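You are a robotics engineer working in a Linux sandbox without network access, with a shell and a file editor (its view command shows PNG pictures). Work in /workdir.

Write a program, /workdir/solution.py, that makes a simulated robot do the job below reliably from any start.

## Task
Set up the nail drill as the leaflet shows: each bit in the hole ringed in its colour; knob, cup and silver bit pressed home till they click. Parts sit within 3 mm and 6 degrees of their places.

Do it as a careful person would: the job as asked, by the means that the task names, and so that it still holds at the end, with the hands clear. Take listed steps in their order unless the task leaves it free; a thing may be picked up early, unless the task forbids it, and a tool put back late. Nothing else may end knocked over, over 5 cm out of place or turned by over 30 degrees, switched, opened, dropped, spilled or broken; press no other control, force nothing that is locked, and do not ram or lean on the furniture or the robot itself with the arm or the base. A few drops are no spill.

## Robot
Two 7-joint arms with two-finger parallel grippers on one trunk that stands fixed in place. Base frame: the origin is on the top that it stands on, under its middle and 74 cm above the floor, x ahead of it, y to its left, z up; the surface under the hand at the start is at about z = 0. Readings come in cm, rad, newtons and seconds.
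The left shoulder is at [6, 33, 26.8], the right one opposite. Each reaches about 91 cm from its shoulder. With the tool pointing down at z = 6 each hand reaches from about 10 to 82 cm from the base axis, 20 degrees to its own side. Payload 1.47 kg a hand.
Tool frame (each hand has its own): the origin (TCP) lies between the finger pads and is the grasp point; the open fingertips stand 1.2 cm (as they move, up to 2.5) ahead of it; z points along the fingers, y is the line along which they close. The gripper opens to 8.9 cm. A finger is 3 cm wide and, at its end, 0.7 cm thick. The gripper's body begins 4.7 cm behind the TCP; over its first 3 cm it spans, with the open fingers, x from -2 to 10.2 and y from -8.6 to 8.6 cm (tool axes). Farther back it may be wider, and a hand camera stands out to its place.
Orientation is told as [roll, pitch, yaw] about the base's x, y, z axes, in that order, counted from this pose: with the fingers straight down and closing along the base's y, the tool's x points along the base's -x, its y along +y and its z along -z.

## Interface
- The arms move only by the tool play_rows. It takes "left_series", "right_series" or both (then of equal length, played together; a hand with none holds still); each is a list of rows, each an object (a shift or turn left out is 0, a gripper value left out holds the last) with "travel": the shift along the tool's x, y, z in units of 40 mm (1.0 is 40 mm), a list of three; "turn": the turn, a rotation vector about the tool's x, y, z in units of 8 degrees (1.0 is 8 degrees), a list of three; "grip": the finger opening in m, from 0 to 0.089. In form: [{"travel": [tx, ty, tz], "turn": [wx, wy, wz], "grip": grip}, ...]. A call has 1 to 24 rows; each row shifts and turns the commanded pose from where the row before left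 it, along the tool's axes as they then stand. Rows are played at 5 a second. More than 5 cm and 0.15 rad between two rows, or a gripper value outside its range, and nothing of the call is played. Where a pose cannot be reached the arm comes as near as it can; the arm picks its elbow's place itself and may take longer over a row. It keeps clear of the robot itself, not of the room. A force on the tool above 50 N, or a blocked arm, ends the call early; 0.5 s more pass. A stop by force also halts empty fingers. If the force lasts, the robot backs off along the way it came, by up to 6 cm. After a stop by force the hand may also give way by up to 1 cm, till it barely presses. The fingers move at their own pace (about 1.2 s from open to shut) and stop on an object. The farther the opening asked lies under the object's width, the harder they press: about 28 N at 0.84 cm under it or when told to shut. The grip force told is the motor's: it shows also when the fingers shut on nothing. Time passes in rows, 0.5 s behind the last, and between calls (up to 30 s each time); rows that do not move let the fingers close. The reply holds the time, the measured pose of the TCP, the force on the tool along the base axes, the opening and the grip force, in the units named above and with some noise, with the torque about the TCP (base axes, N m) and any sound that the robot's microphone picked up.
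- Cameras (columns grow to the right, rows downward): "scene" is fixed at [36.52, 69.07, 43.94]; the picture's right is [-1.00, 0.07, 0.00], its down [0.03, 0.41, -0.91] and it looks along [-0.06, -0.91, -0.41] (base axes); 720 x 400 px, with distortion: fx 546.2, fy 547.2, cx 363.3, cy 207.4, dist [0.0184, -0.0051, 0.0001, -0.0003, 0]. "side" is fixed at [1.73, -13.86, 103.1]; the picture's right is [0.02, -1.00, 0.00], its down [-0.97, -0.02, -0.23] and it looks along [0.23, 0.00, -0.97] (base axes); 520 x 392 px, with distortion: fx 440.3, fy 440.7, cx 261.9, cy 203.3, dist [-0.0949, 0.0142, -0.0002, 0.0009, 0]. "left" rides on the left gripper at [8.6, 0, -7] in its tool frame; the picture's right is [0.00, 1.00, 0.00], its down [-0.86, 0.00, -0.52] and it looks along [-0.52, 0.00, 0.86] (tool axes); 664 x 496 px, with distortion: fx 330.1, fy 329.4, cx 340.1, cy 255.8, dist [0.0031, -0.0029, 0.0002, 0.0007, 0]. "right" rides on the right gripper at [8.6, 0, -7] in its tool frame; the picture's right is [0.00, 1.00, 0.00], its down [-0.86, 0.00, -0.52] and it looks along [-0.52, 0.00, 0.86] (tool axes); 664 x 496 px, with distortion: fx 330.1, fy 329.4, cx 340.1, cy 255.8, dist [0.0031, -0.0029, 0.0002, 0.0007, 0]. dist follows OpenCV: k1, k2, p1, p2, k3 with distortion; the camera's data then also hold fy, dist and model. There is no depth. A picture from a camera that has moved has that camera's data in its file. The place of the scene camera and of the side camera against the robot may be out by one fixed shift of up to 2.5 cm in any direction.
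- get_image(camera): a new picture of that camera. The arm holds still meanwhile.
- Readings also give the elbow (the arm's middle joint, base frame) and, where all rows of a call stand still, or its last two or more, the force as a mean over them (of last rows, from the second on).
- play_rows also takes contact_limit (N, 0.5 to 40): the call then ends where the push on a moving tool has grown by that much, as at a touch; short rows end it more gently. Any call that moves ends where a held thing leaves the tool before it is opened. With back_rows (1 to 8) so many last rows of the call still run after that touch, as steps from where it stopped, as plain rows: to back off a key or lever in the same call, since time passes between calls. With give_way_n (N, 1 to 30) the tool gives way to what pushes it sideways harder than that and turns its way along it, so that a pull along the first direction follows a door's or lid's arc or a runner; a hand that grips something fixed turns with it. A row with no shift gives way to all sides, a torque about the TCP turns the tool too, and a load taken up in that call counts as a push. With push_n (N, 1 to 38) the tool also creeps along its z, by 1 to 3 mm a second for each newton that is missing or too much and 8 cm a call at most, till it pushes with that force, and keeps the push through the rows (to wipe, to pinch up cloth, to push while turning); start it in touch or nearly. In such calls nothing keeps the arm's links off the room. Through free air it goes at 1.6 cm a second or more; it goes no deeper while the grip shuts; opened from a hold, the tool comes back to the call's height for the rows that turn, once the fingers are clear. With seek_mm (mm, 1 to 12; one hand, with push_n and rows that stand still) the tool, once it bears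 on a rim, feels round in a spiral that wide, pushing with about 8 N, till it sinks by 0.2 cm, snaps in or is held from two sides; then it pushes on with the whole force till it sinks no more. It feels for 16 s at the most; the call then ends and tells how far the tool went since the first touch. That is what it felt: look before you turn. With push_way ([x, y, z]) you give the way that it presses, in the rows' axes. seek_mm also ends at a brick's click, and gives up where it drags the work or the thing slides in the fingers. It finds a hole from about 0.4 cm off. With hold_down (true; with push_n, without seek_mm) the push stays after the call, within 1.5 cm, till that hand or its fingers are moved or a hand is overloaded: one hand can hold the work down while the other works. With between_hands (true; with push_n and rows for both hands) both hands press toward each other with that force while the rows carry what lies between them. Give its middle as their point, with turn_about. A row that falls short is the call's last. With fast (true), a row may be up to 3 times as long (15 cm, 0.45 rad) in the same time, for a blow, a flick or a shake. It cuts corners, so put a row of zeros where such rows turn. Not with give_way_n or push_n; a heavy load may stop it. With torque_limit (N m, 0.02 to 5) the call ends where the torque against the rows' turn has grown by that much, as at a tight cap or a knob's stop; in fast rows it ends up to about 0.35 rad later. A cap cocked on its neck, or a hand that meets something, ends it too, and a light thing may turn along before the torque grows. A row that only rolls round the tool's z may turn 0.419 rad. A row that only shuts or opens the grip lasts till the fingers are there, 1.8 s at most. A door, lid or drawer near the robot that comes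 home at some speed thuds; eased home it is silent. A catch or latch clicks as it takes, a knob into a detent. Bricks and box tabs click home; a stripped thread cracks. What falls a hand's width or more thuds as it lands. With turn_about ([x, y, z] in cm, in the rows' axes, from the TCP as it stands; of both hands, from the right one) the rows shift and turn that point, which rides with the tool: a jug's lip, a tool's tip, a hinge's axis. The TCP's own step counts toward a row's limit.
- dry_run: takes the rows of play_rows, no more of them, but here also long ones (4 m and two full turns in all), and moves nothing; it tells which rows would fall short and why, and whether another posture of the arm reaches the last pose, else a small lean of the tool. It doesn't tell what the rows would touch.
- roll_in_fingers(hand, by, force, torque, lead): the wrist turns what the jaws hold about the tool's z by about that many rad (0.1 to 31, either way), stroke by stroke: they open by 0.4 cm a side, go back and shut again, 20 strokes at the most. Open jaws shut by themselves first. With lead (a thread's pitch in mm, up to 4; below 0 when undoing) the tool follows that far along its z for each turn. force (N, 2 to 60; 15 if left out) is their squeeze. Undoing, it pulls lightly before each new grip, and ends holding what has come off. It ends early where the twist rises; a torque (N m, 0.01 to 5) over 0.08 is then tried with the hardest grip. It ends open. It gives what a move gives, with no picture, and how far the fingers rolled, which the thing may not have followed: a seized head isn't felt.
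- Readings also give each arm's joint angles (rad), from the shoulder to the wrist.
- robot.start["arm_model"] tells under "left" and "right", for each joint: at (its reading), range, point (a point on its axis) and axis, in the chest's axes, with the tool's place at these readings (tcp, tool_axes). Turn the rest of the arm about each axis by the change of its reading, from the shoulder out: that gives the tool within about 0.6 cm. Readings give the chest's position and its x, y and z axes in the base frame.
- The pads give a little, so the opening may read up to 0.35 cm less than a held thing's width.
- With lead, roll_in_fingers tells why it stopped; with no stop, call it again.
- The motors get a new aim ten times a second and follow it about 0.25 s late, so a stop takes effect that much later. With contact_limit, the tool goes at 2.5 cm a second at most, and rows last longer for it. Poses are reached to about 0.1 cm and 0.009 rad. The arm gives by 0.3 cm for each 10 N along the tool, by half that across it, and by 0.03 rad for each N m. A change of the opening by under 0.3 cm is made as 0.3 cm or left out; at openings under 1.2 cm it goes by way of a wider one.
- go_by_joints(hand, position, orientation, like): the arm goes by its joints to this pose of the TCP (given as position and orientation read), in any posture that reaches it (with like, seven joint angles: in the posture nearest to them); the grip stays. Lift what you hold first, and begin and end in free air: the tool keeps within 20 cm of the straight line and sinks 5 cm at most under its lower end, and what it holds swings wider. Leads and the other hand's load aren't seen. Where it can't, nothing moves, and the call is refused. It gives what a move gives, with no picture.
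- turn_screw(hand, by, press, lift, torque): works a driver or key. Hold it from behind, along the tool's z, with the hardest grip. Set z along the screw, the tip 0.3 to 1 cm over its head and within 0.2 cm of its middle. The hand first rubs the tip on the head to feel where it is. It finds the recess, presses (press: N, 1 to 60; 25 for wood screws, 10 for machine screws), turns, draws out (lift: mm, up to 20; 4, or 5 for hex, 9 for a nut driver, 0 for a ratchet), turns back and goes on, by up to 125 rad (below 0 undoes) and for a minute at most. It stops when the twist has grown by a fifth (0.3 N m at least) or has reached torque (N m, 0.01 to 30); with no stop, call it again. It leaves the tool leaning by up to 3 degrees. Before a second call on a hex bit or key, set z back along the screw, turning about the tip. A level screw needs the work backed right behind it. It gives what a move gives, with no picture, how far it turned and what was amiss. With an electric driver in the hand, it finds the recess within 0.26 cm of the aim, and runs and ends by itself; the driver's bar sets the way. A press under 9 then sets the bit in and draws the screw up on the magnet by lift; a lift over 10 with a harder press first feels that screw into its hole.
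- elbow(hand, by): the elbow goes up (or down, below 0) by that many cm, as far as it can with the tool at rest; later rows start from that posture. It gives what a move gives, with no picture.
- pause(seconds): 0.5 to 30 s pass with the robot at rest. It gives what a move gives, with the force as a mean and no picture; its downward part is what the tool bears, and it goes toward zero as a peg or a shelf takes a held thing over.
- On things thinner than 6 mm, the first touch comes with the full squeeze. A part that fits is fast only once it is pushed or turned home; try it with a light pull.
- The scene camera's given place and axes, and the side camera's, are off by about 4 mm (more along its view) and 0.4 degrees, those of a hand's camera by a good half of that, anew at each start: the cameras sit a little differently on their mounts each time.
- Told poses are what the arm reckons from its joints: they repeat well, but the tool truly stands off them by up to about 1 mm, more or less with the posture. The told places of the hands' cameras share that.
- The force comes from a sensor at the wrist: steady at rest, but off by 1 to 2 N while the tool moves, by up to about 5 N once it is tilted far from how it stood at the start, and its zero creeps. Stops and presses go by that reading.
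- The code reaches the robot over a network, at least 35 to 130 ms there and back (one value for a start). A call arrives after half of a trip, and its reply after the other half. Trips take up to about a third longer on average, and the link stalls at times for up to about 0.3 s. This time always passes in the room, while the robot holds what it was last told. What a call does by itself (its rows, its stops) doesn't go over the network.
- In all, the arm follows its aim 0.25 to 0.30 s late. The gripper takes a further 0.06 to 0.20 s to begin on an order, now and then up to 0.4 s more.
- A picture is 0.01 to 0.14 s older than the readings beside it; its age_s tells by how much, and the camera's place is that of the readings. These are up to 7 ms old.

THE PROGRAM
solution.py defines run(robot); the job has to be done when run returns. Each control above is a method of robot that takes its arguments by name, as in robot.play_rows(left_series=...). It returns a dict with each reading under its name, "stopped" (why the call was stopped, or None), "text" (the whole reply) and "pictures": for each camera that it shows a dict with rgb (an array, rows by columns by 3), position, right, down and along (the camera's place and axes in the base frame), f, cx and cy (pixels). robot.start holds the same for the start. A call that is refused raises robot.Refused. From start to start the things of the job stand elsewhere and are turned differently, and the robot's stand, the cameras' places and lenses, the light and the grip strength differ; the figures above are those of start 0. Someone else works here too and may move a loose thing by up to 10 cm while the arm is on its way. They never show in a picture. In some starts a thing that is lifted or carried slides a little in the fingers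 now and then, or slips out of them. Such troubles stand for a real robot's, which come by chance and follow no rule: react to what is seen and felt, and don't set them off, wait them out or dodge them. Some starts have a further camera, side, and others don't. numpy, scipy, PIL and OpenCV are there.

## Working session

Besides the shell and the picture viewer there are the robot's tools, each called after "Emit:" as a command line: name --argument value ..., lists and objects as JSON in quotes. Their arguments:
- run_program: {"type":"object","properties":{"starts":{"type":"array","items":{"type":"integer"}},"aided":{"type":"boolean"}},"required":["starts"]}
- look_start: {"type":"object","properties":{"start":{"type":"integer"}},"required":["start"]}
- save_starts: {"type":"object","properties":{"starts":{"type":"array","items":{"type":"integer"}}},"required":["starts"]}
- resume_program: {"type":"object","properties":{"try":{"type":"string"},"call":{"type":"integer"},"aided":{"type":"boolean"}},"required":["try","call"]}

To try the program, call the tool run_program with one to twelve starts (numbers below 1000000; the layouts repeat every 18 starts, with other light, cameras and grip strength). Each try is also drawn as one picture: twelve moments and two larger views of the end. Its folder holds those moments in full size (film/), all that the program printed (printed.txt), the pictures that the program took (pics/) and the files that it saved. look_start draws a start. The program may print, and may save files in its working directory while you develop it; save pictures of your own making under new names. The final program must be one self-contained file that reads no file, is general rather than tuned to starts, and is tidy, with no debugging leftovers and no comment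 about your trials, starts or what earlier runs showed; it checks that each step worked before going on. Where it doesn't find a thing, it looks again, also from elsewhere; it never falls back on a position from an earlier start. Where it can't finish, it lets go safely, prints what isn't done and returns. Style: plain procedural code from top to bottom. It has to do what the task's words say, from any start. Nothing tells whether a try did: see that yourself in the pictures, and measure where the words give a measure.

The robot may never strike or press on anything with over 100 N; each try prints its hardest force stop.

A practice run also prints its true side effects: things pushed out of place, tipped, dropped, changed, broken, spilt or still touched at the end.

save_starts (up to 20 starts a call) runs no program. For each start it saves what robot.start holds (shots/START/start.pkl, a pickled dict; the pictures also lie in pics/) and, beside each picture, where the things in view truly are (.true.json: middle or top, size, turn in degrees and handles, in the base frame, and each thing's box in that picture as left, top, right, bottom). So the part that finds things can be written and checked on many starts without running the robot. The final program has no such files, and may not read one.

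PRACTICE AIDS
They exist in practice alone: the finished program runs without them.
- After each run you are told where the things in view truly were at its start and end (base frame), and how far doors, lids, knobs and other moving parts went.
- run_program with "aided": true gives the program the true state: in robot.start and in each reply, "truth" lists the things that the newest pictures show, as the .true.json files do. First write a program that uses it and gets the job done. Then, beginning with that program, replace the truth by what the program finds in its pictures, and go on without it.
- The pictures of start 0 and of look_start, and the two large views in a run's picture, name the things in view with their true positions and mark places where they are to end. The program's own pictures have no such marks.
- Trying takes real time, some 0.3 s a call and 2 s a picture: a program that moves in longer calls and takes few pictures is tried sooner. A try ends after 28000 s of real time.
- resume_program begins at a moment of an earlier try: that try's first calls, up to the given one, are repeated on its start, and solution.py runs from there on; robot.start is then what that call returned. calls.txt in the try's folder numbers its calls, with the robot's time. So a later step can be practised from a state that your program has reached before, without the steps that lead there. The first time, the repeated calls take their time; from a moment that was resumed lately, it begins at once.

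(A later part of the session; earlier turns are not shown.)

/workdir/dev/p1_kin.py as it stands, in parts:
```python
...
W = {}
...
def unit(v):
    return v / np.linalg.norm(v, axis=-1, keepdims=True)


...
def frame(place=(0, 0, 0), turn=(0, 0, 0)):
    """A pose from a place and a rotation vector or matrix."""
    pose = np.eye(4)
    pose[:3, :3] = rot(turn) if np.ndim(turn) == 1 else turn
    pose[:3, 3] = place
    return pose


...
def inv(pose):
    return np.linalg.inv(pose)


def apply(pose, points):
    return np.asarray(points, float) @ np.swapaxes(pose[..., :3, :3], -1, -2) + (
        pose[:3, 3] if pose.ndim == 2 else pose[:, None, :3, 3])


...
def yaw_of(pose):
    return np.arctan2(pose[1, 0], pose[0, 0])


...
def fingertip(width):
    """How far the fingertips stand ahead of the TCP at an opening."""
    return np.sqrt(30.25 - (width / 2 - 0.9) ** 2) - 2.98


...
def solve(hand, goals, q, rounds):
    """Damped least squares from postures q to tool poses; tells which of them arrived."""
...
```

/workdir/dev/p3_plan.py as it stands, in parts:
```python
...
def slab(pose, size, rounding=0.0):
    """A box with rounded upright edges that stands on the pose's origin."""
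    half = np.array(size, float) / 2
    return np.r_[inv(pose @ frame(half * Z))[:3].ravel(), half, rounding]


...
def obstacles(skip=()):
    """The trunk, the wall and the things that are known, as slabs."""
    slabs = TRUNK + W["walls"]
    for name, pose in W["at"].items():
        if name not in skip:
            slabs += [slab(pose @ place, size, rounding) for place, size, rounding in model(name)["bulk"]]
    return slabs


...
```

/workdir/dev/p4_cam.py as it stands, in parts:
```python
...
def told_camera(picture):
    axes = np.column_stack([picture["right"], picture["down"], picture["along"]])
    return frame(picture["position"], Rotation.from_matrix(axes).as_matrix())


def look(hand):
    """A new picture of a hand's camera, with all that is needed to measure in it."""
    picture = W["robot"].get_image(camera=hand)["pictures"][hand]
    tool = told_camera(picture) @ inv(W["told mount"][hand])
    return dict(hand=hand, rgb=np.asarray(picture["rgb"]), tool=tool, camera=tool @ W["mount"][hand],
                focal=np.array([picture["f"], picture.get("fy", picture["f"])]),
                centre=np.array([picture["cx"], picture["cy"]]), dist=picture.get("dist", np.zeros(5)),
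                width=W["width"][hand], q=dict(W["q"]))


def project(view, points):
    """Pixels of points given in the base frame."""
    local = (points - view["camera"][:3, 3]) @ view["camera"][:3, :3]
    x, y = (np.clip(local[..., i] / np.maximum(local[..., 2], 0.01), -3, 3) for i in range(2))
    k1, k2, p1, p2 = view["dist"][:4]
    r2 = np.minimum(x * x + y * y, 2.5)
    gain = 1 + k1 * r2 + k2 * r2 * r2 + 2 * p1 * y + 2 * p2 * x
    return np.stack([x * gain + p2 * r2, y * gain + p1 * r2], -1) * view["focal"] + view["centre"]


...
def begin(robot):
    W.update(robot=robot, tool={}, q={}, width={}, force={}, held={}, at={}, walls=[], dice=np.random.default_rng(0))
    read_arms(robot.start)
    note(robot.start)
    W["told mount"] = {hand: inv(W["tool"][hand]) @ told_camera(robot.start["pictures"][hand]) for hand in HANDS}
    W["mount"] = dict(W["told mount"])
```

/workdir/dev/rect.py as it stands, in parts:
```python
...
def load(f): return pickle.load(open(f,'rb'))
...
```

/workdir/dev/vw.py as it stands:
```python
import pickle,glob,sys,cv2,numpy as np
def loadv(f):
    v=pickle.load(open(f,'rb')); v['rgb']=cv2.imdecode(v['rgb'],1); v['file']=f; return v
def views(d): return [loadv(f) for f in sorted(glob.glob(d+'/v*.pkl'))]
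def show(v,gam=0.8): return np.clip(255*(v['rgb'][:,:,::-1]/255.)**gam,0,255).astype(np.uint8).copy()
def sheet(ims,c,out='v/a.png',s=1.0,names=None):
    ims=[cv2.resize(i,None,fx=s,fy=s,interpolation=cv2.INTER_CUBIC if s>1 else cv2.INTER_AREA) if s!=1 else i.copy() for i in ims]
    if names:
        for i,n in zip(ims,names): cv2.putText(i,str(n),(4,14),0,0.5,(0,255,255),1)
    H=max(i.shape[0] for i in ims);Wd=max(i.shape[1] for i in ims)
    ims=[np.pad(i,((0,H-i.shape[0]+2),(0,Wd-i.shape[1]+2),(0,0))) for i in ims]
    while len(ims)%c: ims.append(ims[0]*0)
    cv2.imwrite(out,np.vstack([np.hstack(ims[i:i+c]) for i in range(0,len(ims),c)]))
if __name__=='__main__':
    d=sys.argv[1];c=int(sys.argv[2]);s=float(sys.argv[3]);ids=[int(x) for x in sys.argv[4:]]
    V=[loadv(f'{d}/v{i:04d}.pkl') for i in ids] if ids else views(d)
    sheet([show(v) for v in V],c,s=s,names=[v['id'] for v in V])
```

View /workdir/v/a.png

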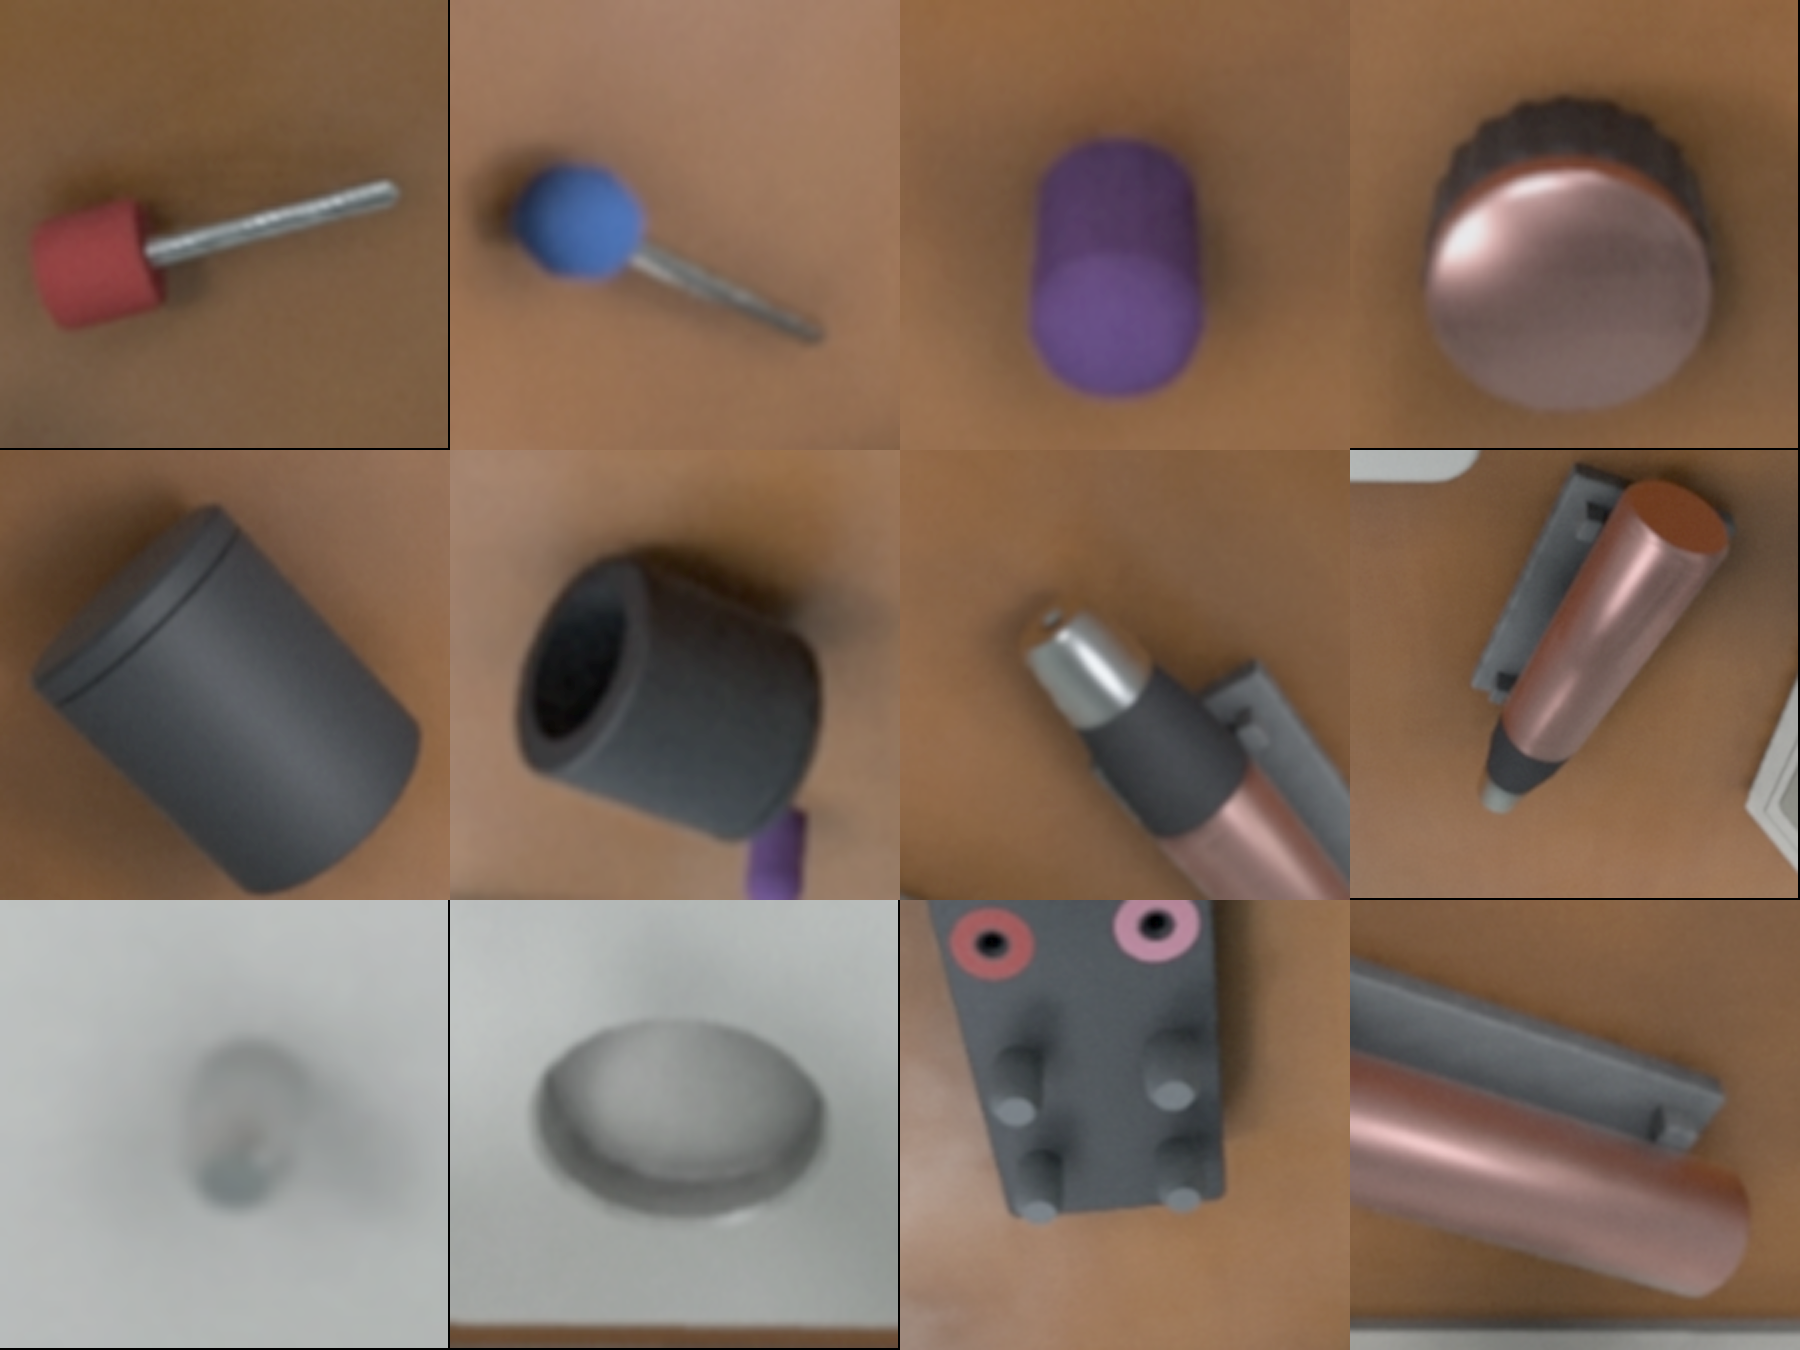

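```bash
cd /workdir; cat > dev/p2_models.py <<'E'


# ---------------------------------------------------------------- the things

# A thing is made of pieces. A piece is a profile of (radius, height, colour of the band that ends there),
# swept round a rectangular core; it stands as it does in the finished set-up, with its foot at the origin.

def piece(profile, core=(0, 0), at=(0, 0, 0), turn=(0, 0, 0), solid=True):
    return dict(profile=profile, core=np.array(core, float), place=frame(at, turn), solid=solid)


def box(length, width, height, rounding, colour, top=None, **where):
    core = (length / 2 - rounding, width / 2 - rounding)
    profile = [(-min(core), 0, ""), (rounding, 0, colour), (rounding, height, colour), (-min(core), height, top or colour)]
    return piece(profile, core, **where)


def mark(at, bands, core=(0, 0)):
    """Flat bands on a top: the radius at which each begins and its colour."""
    ends = [radius for radius, _ in bands[1:]] + [-min(core)]
    profile = [(bands[0][0] + 0.1, 0, ""), (bands[0][0], 0, "")]
    return piece(profile + [(end, 0, colour) for end, (_, colour) in zip(ends, bands)], core, at, solid=False)


def turned(colour, *outline):
    """A solid of revolution from radii and heights."""
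    return piece([(0, outline[0][1], "")] + [(r, z, colour) for r, z in outline] + [(0, outline[-1][1], colour)])


def bit(colour, *head):
    return [turned("steel", (0.09, 0), (0.15, 0.08), (0.15, head[0][1])), turned(colour, *head)]


BASE_TOP, BLOCK_TOP = 5.0, 2.2
RECESS, SHAFT, WELL, BRUSH_HOLE = (-3.4, 2.0), (9.0, -3.9), (9.0, 2.4), (-9.6, -4.0)
HOLES = [(x, y) for y in (1.35, -1.35) for x in (-5.8, -2.9, 0.0)]
PEGS = [(x, y) for y in (1.35, -1.35) for x in (2.9, 5.8)]
RACK_SLOTS = [-11.2 + 3.2 * i for i in range(8)]
LEAN = np.radians(32)

SHAPES = {
    "base": [box(24.5, 13, BASE_TOP, 0.6, "shade", "white"),
             mark((-0.4, -3.9, BASE_TOP), [(0.01, "dark")], (5.54, 1.47)),
             mark((*RECESS, BASE_TOP), [(0.1, "shade"), (-0.4, "white")], (7.55, 2.5)),
             mark((*WELL, BASE_TOP), [(1.88, "shade")]), mark((*BRUSH_HOLE, BASE_TOP), [(0.7, "dark")]),
             piece([(0.3, 0, ""), (0.3, 1.0, ""), (0, 1.0, "")], at=(*SHAFT, BASE_TOP))],
    "leaflet": [box(42, 31, 0.4, 0.05, "white", at=(0, 8.3, 13.1), turn=X * (np.pi / 2 - LEAN)),
                box(42, 10, 7, 0.05, "", at=(0, 9.5, 0)), box(42, 5, 16, 0.05, "", at=(0, 13.5, 0)),
                box(42, 19, 1, 0.05, "", at=(0, 10, 0))],
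    "rack": [box(26, 4.4, 2, 0.3, "wood")] + [mark((x, 0, 2), [(0.25, "hole")]) for x in RACK_SLOTS[:-1]],
    "rest": [box(8, 4, 0.5, 0.1, "grey")]
            + [box(0.6, 3, 1.3, 0.05, "", at=(x, 0, 0)) for x in (-3.2, 3.2)],
    "block": [box(15, 5, BLOCK_TOP, 0.3, "dark")]
             + [mark((x, y, BLOCK_TOP), [(0.75, "ring"), (0.35, "hole")]) for x, y in HOLES]
             + [piece([(0.45, 0, ""), (0.45, 0.9, "dark"), (0.25, 1.2, "dark"), (0, 1.2, "grey")], at=(x, y, BLOCK_TOP))
                for x, y in PEGS],
    "hood": [box(15.7, 5.7, 5.5, 0.1, "clear")],
    "green bit": bit("green", (0.4, 2.7), (0.5, 2.85), (0.5, 3.7), (0.42, 4.15), (0.27, 4.5), (0.08, 4.7)),
    "yellow bit": bit("yellow", (0.42, 2.7), (0.5, 2.8), (0.5, 4.3), (0.42, 4.4)),
    "pink bit": bit("pink", (0.3, 2.7), (0.45, 2.9), (0.45, 3.15), (0.2, 4.3)),
    "white bit": bit("white", (0.2, 2.6), (0.36, 2.9), (0.4, 3.3), (0.31, 3.8), (0.05, 4.4)),
    "blue bit": bit("blue", *[(0.55 * np.sin(a), 3.15 - 0.55 * np.cos(a)) for a in np.linspace(0.28, 3.0, 10)]),
    "red bit": bit("red", (0.55, 2.6), (0.6, 2.65), (0.6, 3.65), (0.55, 3.7)),
    "silver bit": bit("steel", (0.3, 2.7), (0.35, 2.8), (0.35, 4.0), (0.28, 4.1)),
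    "brush": [turned("pink", (0.5, 0), (0.6, 0.15), (0.6, 4.6), (0.5, 4.7)), turned("brass", (0.42, 4.7), (0.55, 6.2))],
    "purple sleeve": [turned("purple", (0.65, 0), (0.65, 1.8), (0.57, 1.9))],
    "orange sleeve": [turned("orange", (0.65, 0), (0.65, 1.8), (0.57, 1.9))],
    "knob": [piece([(0, 0, ""), (1.38, 0, "dark"), (1.38, 1.3, "dark"), (1.35, 1.5, "rose"), (1.2, 1.65, "rose"),
                    (0, 1.7, "rose")])],
    "cup": [piece([(0, 0, ""), (1.78, 0, "dark"), (1.8, 4.4, "dark"), (1.35, 4.4, "dark"), (0, 4.4, "hole")])],
    "handpiece": [turned("rose", (1.1, 0), (1.2, 0.12), (1.2, 7.8)),
                  piece([(1.2, 7.8, ""), (1.05, 9.0, "dark"), (0.8, 10.3, "dark"), (0.72, 10.3, "dark"),
                         (0.5, 12, "steel"), (0, 12, "steel")])],
}


def outline(core, radius, step):
    """Points round a rounded rectangle: their share of the core and their outward direction."""
    share, outward = [], []
    corners = np.array([(1, 1), (-1, 1), (-1, -1), (1, -1), (1, 1)])
    arc = 8 if radius > 0.45 else 4 if radius > 0.12 else 1
    for k in range(4):
        angles = np.pi / 2 * (k + np.arange(arc + 1) / arc)
        straight = int(np.ceil(2 * core[k % 2] / step))
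        share += [corners[k]] * arc + list(np.linspace(corners[k], corners[k + 1], straight, endpoint=False))
        outward += [(np.cos(a), np.sin(a)) for a in list(angles[:-1]) + [angles[-1]] * straight]
    return np.array(share, float), np.array(outward)


def mesh(part):
    """The faces of a piece and those of its edges that can show in a picture."""
    core, profile = part["core"], part["profile"]
    radius = max(r for r, _, _ in profile)
    step = np.clip((core.max() + radius) / 7, 0.22, 2.0)
    rings, colours = [profile[0][:2]], []
    for (r0, z0, _), (r1, z1, colour) in zip(profile, profile[1:]):
        count = int(np.hypot(r1 - r0, z1 - z0) / step + 0.999)
        rings += list(np.linspace((r0, z0), (r1, z1), count + 1)[1:])
        colours += [colour] * count
    r, z = np.array(rings).T[..., None, None]
    share, outward = outline(core, radius, step)
    flat = share * np.maximum(core + np.minimum(r, 0), 0) + outward * np.maximum(r, 0)
    corner = apply(part["place"], np.concatenate([flat, z + 0 * flat[..., :1]], -1))
    after = np.roll(corner, -1, 1)
    centre = (corner[1:] + corner[:-1] + after[1:] + after[:-1]) / 4
    area = np.linalg.norm(np.cross(after[1:] - corner[:-1], corner[1:] - after[:-1]), axis=-1) / 2
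    side = unit(outward + np.roll(outward, -1, 0)) * np.diff(z, axis=0)
    normal = unit(np.concatenate([side, -np.diff(r, axis=0) + 0 * side[..., :1]], -1)) @ part["place"][:3, :3].T
    colour = np.broadcast_to(np.array(colours)[:, None], area.shape)
    face = np.arange(area.size).reshape(area.shape)
    start = np.vstack([corner[1:-1].reshape(-1, 3), after[:-1].reshape(-1, 3)])
    end = np.vstack([after[1:-1].reshape(-1, 3), after[1:].reshape(-1, 3)])
    one, two = np.r_[face[:-1].ravel(), face.ravel()], np.r_[face[1:].ravel(), np.roll(face, -1, 1).ravel()]
    centre, normal, colour = centre.reshape(-1, 3), normal.reshape(-1, 3), colour.ravel()
    bend = np.sum(normal[one] * normal[two], 1)
    drawn = (colour[one] != "") | (colour[two] != "")
    sharp = (colour[one] != colour[two]) | (bend < 0.6)
    keep = drawn & (sharp | (bend < 0.9999)) & (np.linalg.norm(end - start, axis=1) > 0.01)
    return dict(centre=centre, normal=normal, colour=colour, area=area.ravel(), edge=(start + end)[keep] / 2,
                along=(end - start)[keep], one=normal[one[keep]], two=normal[two[keep]], sharp=sharp[keep])


def kind(name):
    return name.rstrip(" 12")


def model(name):
    """The pieces of a thing joined, with the boxes that hold them and a few points on its skin."""
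    models = W.setdefault("models", {})
    if kind(name) not in models:
        parts = SHAPES[kind(name)]
        meshes = [mesh(part) for part in parts]
        joined = {key: np.concatenate([one[key] for one in meshes]) for key in meshes[0]}
        joined["bulk"], owner = [], []
        for part, one in zip(parts, meshes):
            radii, heights = np.array([band[:2] for band in part["profile"]]).T
            owner += [len(joined["bulk"]) if part["solid"] else 0] * len(one["edge"])
            if part["solid"]:
                size = (*(2 * (part["core"] + radii.max())), np.ptp(heights))
                joined["bulk"].append((part["place"] @ frame(Z * heights.min()), size, radii.max()))
        joined["owner"] = np.array(owner)
        joined["skin"] = joined["edge"][np.linspace(0, len(owner) - 1, 80).astype(int)]
        joined["middle"] = (joined["centre"].min(0) + joined["centre"].max(0)) / 2
        joined["reach"] = np.linalg.norm(joined["edge"] - joined["middle"], axis=1).max()
        models[kind(name)] = joined
    return models[kind(name)]
E
cat > dev/p5_fit.py <<'E'


# ---------------------------------------------------------------- measuring by edges

SIDES = np.array([X, Y, Z, (X + Y) / 2 ** 0.5, (X - Y) / 2 ** 0.5])


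def blocked(points, eye, slabs, grow=0.0):
    """Which slabs stand between each point and the eye."""
    slabs = np.array(slabs, np.float32).reshape(-1, 16)
    planes = (SIDES @ slabs[:, :12].reshape(-1, 3, 4)).astype(np.float32)
    corner = (slabs[:, 12] + slabs[:, 13] - 2 * slabs[:, 15]) / 2 ** 0.5 + slabs[:, 15]
    half = np.c_[slabs[:, 12:15], corner, corner] + np.float32(grow)
    points = np.asarray(points, np.float32)
    enter, leave = np.zeros((len(points), len(slabs)), np.float32), np.ones((len(points), len(slabs)), np.float32)
    for i in range(len(SIDES)):
        here = points @ planes[:, i, :3].T + planes[:, i, 3]
        rate = 1 / (planes[:, i, :3] @ eye.astype(np.float32) + planes[:, i, 3] - here + np.float32(1e-6))
        middle, span = -here * rate, half[:, i] * np.abs(rate)
        enter, leave = np.maximum(enter, middle - span), np.minimum(leave, middle + span)
    return enter < leave


def slabs_of(name, pose):
    return [slab(pose @ place, size, rounding) for place, size, rounding in model(name)["bulk"]]


def sample(image, pixels):
    """An image's values at pixels; zero outside it."""
    flat = pixels.reshape(-1, 2).astype(np.float32)
    grid = np.concatenate([flat, np.zeros((-len(flat) % 256 + 256, 2), np.float32)]).reshape(-1, 256, 2)
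    values = cv2.remap(image, grid, None, cv2.INTER_LINEAR)
    return values.reshape(grid.size // 2, -1)[:len(flat)].reshape(pixels.shape[:-1] + image.shape[2:])


def contours(view, name, pose, others=()):
    """Points on the edges of a thing that a view shows, their steps along the edge and which of them are outline."""
    shape = model(name)
    eye = apply(inv(pose), view["camera"][:3, 3])
    one, two = (np.sum((eye - shape["edge"]) * shape[side], 1) > 0 for side in ("one", "two"))
    shown = np.flatnonzero((one != two) | (one & shape["sharp"]))
    own = blocked(shape["edge"][shown], eye, slabs_of(name, np.eye(4)), -0.02)
    own[np.arange(len(shown)), shape["owner"][shown]] = False
    shown = shown[~own.any(1)]
    points = apply(pose, shape["edge"][shown])
    hidden = blocked(points + 0.25 * unit(view["camera"][:3, 3] - points), view["camera"][:3, 3], others).any(1)
    shown = shown[~hidden & (sample(view["free"], project(view, points)) > 0.99)]
    return shape["edge"][shown], shape["along"][shown], (one != two)[shown]


def edge_offsets(view, points, steps, span):
    """How far off its point the nearest clear edge runs, across the expected one; in pixels."""
    pixels = project(view, points)
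    along = project(view, points + steps / 2) - project(view, points - steps / 2)
    length = np.linalg.norm(along, axis=1) + 1e-9
    along /= length[:, None]
    across = along[:, ::-1] * (1, -1)
    offsets = np.arange(-span - 1.5, span + 1.6, 0.5)
    line = pixels[:, None] + offsets[:, None] * across[:, None]
    values = sum(sample(view["smooth"], line + k * np.clip(length / 3, 0.7, 3)[:, None, None] * along[:, None])
                 for k in (-1, 0, 1)) / 3
    slope = np.linalg.norm(values[:, 2:] - values[:, :-2], axis=2)
    offsets = offsets[1:-1]
    peak = (slope[:, 1:-1] >= slope[:, 2:]) & (slope[:, 1:-1] > slope[:, :-2])
    liking = peak * np.minimum(slope[:, 1:-1], 9) ** 0.7 * np.exp(-0.5 * (offsets[1:-1] / (0.8 * span)) ** 2)
    best, row = liking.argmax(1) + 1, np.arange(len(points))
    before, top, after = slope[row, best - 1], slope[row, best], slope[row, best + 1]
    offset = offsets[best] + 0.25 * np.clip((before - after) / np.minimum(before - 2 * top + after, -1e-6), -1, 1)
    clear = np.clip((top - 1.0) / 4, 0, 1) * peak.any(1)
    return pixels, across, offset, clear, np.minimum(length, 8)


def fit(views, name, pose, slack, axes=None, others=(), spans=(5, 3, 2, 2)):
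    """Moves a thing until its edges lie on those in the pictures.

    slack tells how far it may shift along and turn about the axes. Gives the pose, the share of its edges
    that the pictures bear out, and the length in pixels of the edges that are in sight.
    """
    axes = frame(apply(pose, model(name)["middle"])) if axes is None else axes
    slack, change = np.array(slack, float), np.zeros(6)
    nudges = [axes @ frame(*np.split(1e-3 * one, 2)) @ inv(axes) for one in np.eye(6)]
    now, borne, total = pose, 0, 0
    for span in spans:
        rows, misses, weights, borne, total = [np.zeros((0, 6))], [], [], 0, 0
        for view in views:
            local, steps, _ = contours(view, name, now, others)
            if len(local):
                points = apply(now, local)
                pixels, across, offset, clear, length = edge_offsets(view, points, steps @ now[:3, :3].T, span)
                rows.append(np.column_stack([np.sum((project(view, apply(nudge, points)) - pixels) * across, 1) * 1e3
                                             for nudge in nudges]) * slack)
                misses += list(offset)
                weights += list(clear * length / 4)
                borne += np.sum(length * clear * (np.abs(offset) < 1.3))
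                total += length.sum()
        rows, misses, step = np.vstack(rows), np.array(misses), np.zeros(6)
        for scale in (span / 2, span / 3, span / 4):
            weight = np.array(weights) / (1 + ((misses - rows @ step) / scale) ** 2) / 0.5
            step = np.linalg.solve(rows.T @ (rows * weight[:, None]) + np.eye(6), rows.T @ (weight * misses) - change)
        change += step
        now = axes @ frame(*np.split(change * slack, 2)) @ inv(axes) @ pose
    return now, borne / max(total, 1), total
E
python - <<'E'
s=open('/workdir/dev/p3_plan.py').read()
s=s.replace('''            slabs += [slab(pose @ place, size, rounding) for place, size, rounding in model(name)["bulk"]]''','''            slabs += slabs_of(name, pose)''')
open('/workdir/dev/p3_plan.py','w').write(s)
s=open('/workdir/dev/p4_cam.py').read()
a=s.index('def look(hand)');b=s.index('def project')
s=s[:a]+'''def finger_mask(view, grow):
    """The pixels that the fingers of the camera's own hand cover."""
    mask = np.zeros(view["rgb"].shape[:2], np.uint8)
    tip, y = fingertip(view["width"]), view["width"] / 2
    for side in (-1, 1):
        for xs, ys, zs in (((-1.62, 1.62), (y, y + 0.67), (tip - 4.2, tip)),
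                           ((-0.9, 0.9), (y, y + 1.35), (tip - 4.2, tip - 0.8)),
                           ((-1.5, 1.5), (y + 0.1, y + 2.0), (tip - 6, tip - 3.2)),
                           ((-1.7, 1.7), (y * 0.5, y + 4.2), (tip - 8.5, tip - 5.2))):
            corners = np.array([(a, side * b, c) for a in xs for b in ys for c in zs])
            if len(xs) and xs[1] == 1.5:
                corners = np.vstack([corners, [(a, side * (y + 4.2), tip - 5.2) for a in xs]])
            pixels = project(view, apply(view["tool"], corners))
            cv2.fillConvexPoly(mask, cv2.convexHull(np.round(pixels * 8).astype(np.int32)), 1, shift=3)
    return cv2.dilate(mask, np.ones((2 * grow + 1, 2 * grow + 1), np.uint8)) > 0


def prepare(view):
    """Adds a smoothed picture of even brightness, and the pixels that are free of the fingers."""
    smooth = cv2.GaussianBlur(view["rgb"].astype(np.float32), (0, 0), 0.7)
    view["smooth"] = smooth * np.float32(150 / np.percentile(smooth[::4, ::4].max(2), 65))
    free = ~finger_mask(view, 3)
    free[:4], free[-4:], free[:, :4], free[:, -4:] = False, False, False, False
    view["free"] = free.astype(np.float32)
    return view


def look(hand):
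    """A new picture of a hand's camera, with all that is needed to measure in it."""
    picture = W["robot"].get_image(camera=hand)["pictures"][hand]
    tool = told_camera(picture) @ inv(W["told mount"][hand])
    return prepare(dict(hand=hand, rgb=np.asarray(picture["rgb"]), tool=tool, camera=tool @ W["mount"][hand],
                        focal=np.array([picture["f"], picture.get("fy", picture["f"])]),
                        centre=np.array([picture["cx"], picture["cy"]]), dist=picture.get("dist", np.zeros(5)),
                        width=W["width"][hand], q=dict(W["q"])))


'''+s[b:]
open('/workdir/dev/p4_cam.py','w').write(s)
E
cat > dev/env.py <<'E'
import sys,os,pickle,glob,time,json
sys.path.insert(0,'/workdir/dev')
for _f in sorted(glob.glob('/workdir/dev/p[0-9]_*.py')): exec(compile(open(_f).read(),_f,'exec'))
from vw import *
np.set_printoptions(precision=3,suppress=True,linewidth=180)
class _R: pass
def setup(layout=0):
    r=_R(); r.start=pickle.load(open(f'/workdir/shots/{layout%18}/start.pkl','rb')); begin(r)
setup(0)
def oldview(f,hand,width=8.87):
    p=pickle.load(open(f,'rb')); cam=told_camera(p)
    return prepare(dict(hand=hand,rgb=p['rgb'],tool=cam@inv(W['told mount'][hand]),camera=cam,focal=np.array([p['f'],p['fy']]),centre=np.array([p['cx'],p['cy']]),dist=p['dist'],width=width,id=os.path.basename(f)[:-4]))
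def lv(d,i): return prepare(loadv(f'{d}/v{i:04d}.pkl'))
def overlay(v,items,centre=None,h=None,size=440,others=(),gam=0.7,found=False):
    """items: list of (name, pose)"""
    P=[(n,p,contours(v,n,p,others)) for n,p in items]
    if centre is None:
        n,p=items[0]; u=project(v,apply(p,model(n)['skin'])); centre=(u.min(0)+u.max(0))/2
        if h is None: h=max(14,(u.max(0)-u.min(0)).max()*0.62)
    s=size/(2*h)
    M=np.array([[s,0,size/2-s*centre[0]],[0,s,size/2-s*centre[1]]])
    im=cv2.warpAffine(show(v,gam),M,(size,size),flags=cv2.INTER_CUBIC)
    for n,p,(loc,st,ol) in P:
        if not len(loc): continue
        a=project(v,apply(p,loc-st*0.22))@M[:,:2].T+M[:,2]; b=project(v,apply(p,loc+st*0.22))@M[:,:2].T+M[:,2]
        for x,y in zip(a,b): cv2.line(im,tuple(int(t*16) for t in x),tuple(int(t*16) for t in y),(0,255,0),1,cv2.LINE_AA,4)
    return im
def pp(p): return f"{p[:3,3].round(2)} z{p[:3,2].round(3)} yaw{np.degrees(yaw_of(p)):.1f}"
E
cat > dev/t1.py <<'E'
from env import *
R=lambda n:oldview(f'runs/004_start0/{n}.pkl','right'); L=lambda n:oldview(f'runs/004_start0/{n}.pkl','left')
FREE=(1,1,1,.02,.02,.3)
ims=[]
def go(v,n,p,sl=FREE,others=()):
    t=time.time();q,sup,tot=fit([v],n,p,sl,spans=(12,8,5,3,2,2),others=others)
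    print(n,v['id'],pp(q),round(sup,2),int(tot),round(time.time()-t,3)); ims.append(overlay(v,[(n,q)],others=others)); return q
B=frame((30.9,-14.7,0),-Z*np.pi/2)
for n in ('base_top','base_a','base_c','base_d'): go(R(n),'base',B)
K=frame((19.1,13.6,0),Z*np.radians(-96))
for n in ('block_top','block_a','block_b'): go(L(n),'block',K)
H=frame((46,12.8,0),Z*np.radians(-81))
for n in ('hood_a','hood_b'): go(L(n),'hood',H)
go(L('rack_top'),'rack',frame((36.35,14.5,0),Z*np.radians(-89)))
go(R('knob_a'),'knob',frame((17.9,-52,0)),(1,1,.1,.01,.01,.01))
go(R('sleeve_a'),'purple sleeve',frame((22.6,-47.7,0)),(1,1,.1,.01,.01,.01))
sheet(ims,4)
v=R('base_top');im=show(v);im[v['free']==0]//=2;im[v['free']==0,2]+=100
v=oldview('runs/005_start0/fing_r0.012.pkl','right',1.2);im2=show(v);im2[v['free']==0,2]+=70
sheet([im,im2],2,'v/b.png',0.8)
E
python dev/t1.py
```

```text
base base_top [ 30.92 -14.7   -0.13] z[-0.011  0.005  1.   ] yaw-90.1 0.82 1370 0.032
base base_a [ 30.92 -14.67   0.02] z[-0.011 -0.004  1.   ] yaw-90.0 0.86 1593 0.024
base base_c [ 30.74 -15.06   0.13] z[-0.005  0.005  1.   ] yaw-90.2 0.66 1649 0.023
base base_d [ 30.81 -14.81  -0.01] z[-0.007  0.001  1.   ] yaw-90.1 0.77 1160 0.021
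block block_top [19.17 13.62  0.41] z[-0.036 -0.008  0.999] yaw-95.4 0.53 1456 0.044
block block_a [19.11 13.8   0.31] z[-0.043 -0.002  0.999] yaw-95.7 0.46 1634 0.036
block block_b [19.2  13.82  0.31] z[-0.032 -0.004  0.999] yaw-95.8 0.52 1478 0.036
hood hood_a [45.84 12.77  0.46] z[-0.006 -0.004  1.   ] yaw-80.6 0.97 481 0.016
hood hood_b [45.88 12.96  0.48] z[0.002 0.001 1.   ] yaw-80.7 0.98 548 0.015
rack rack_top [36.31 14.49  0.55] z[-0.039  0.001  0.999] yaw-89.1 0.91 622 0.025
knob knob_a [ 18.04 -52.26   0.27] z[-0.004 -0.006  1.   ] yaw0.0 0.88 337 0.015
purple sleeve sleeve_a [ 22.91 -48.17  -0.08] z[-0.004  0.003  1.   ] yaw0.0 0.98 146 0.015
```

View /workdir/v/a.png

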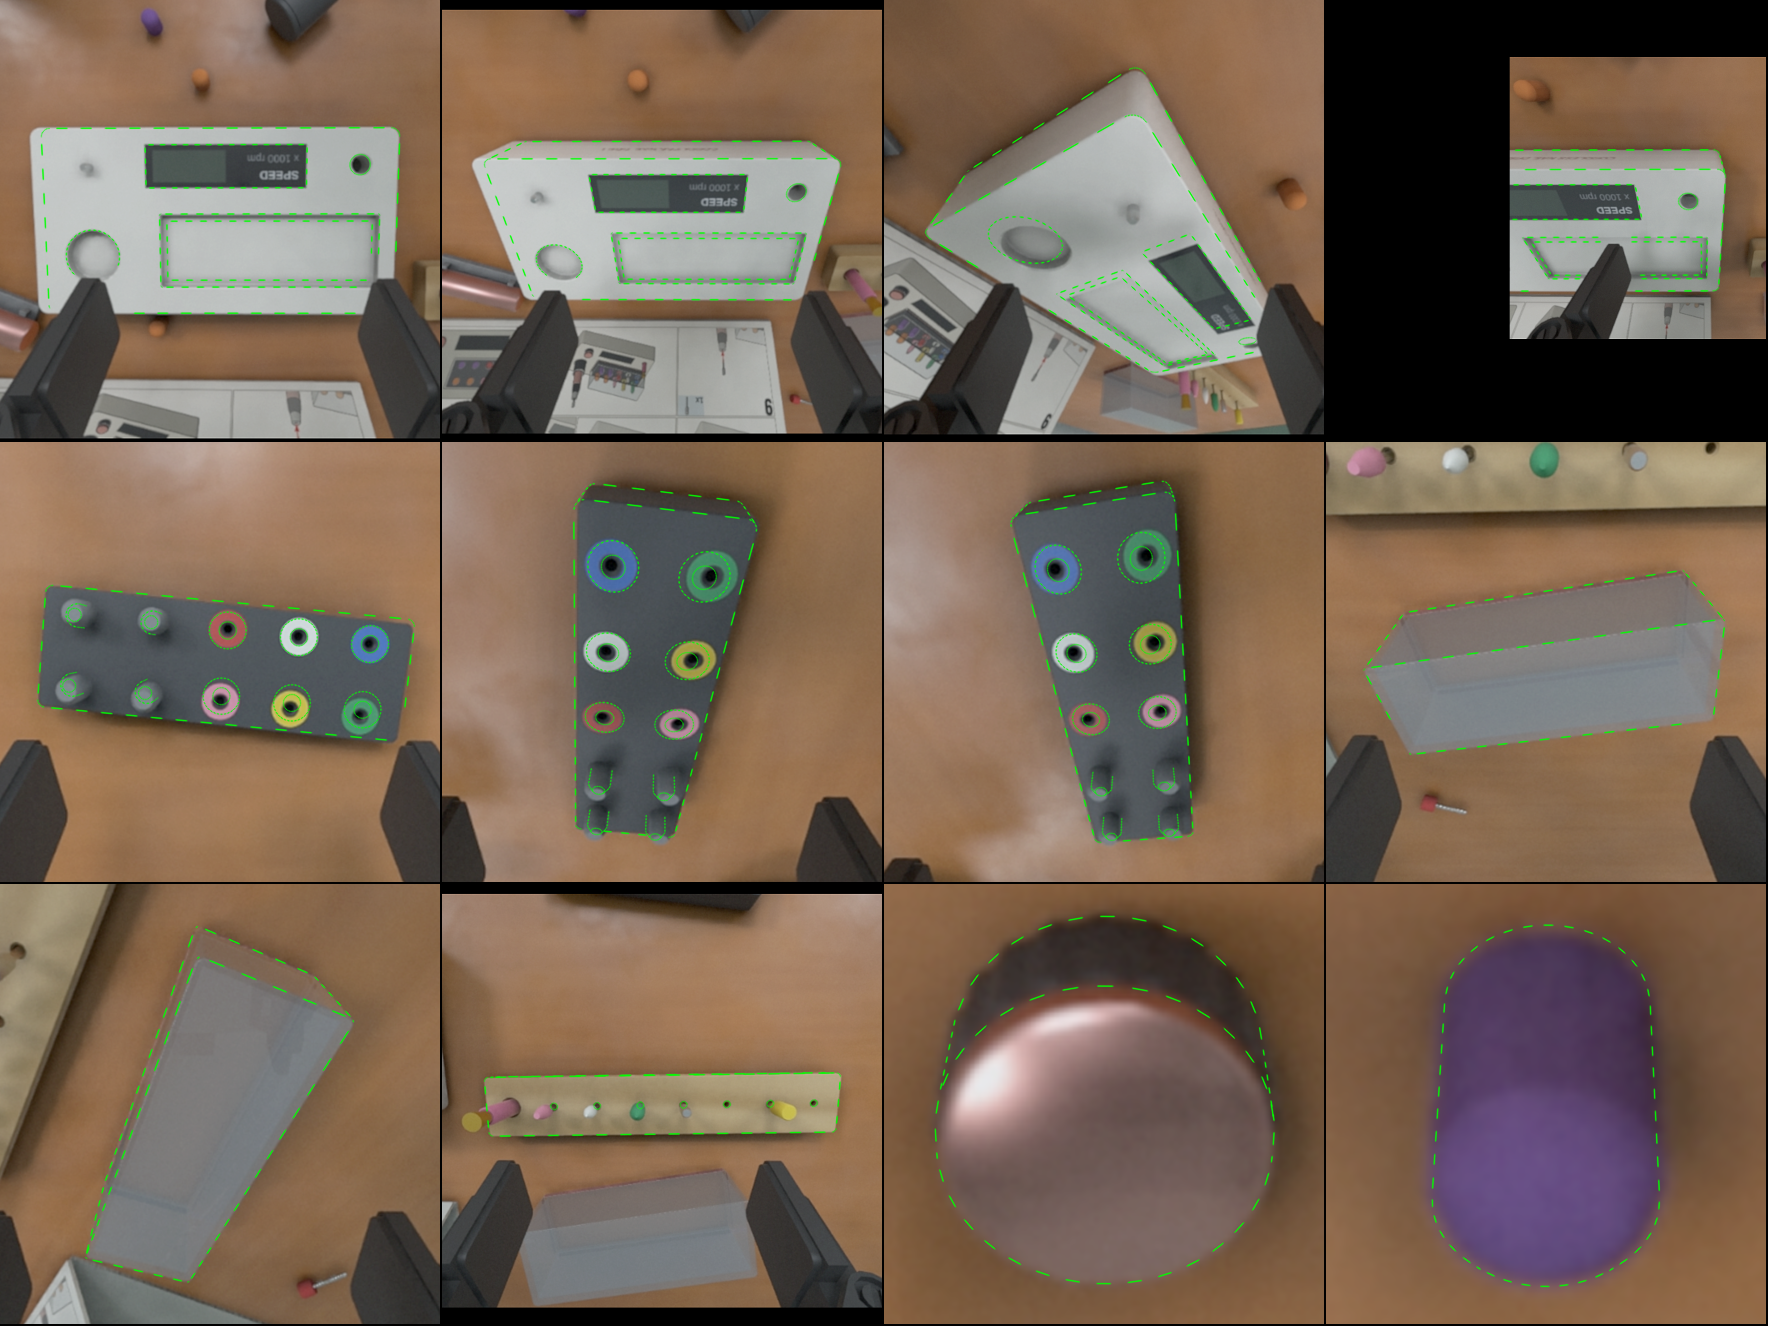

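View /workdir/v/b.png

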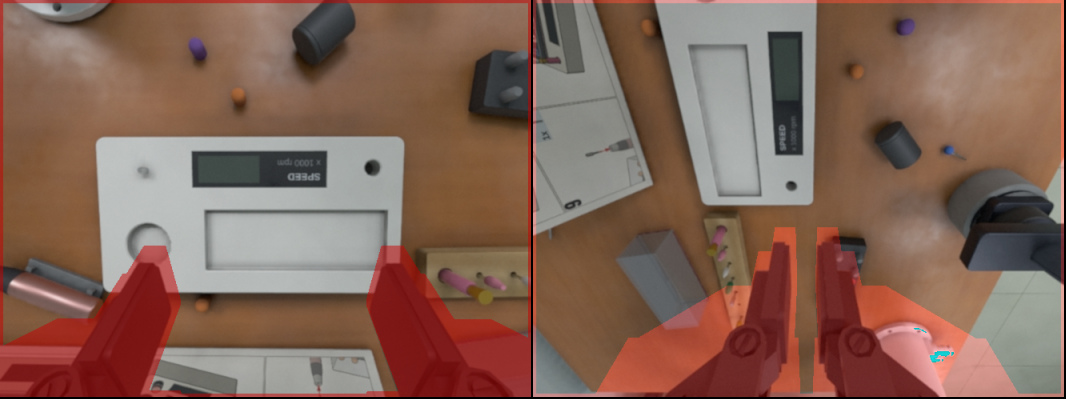

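```bash
cd /workdir; cat > dev/t2.py <<'E'
from env import *
ims=[]
for f,w in (('fing_r0.089',8.87),('fing_l0.036',3.6),('fing_r0.012',1.2)):
    v=oldview(f'runs/005_start0/{f}.pkl','right' if '_r' in f else 'left',w)
    im=show(v,0.5)
    c=project(v,apply(v['tool'],[0,-w/2-0.6,fingertip(w)-1.7]))
    s=4.0;size=600
    M=np.array([[s,0,size/2-s*c[0]],[0,s,size/2-s*c[1]]])
    ims.append(cv2.warpAffine(im,M,(size,size),flags=cv2.INTER_CUBIC))
for f in ('fing_side0','fing_side1'):
    p=pickle.load(open(f'runs/005_start0/{f}.pkl','rb')); ims.append(show(p,0.5))
sheet(ims,3)
E
python dev/t2.py
```

```text
(no output)
```

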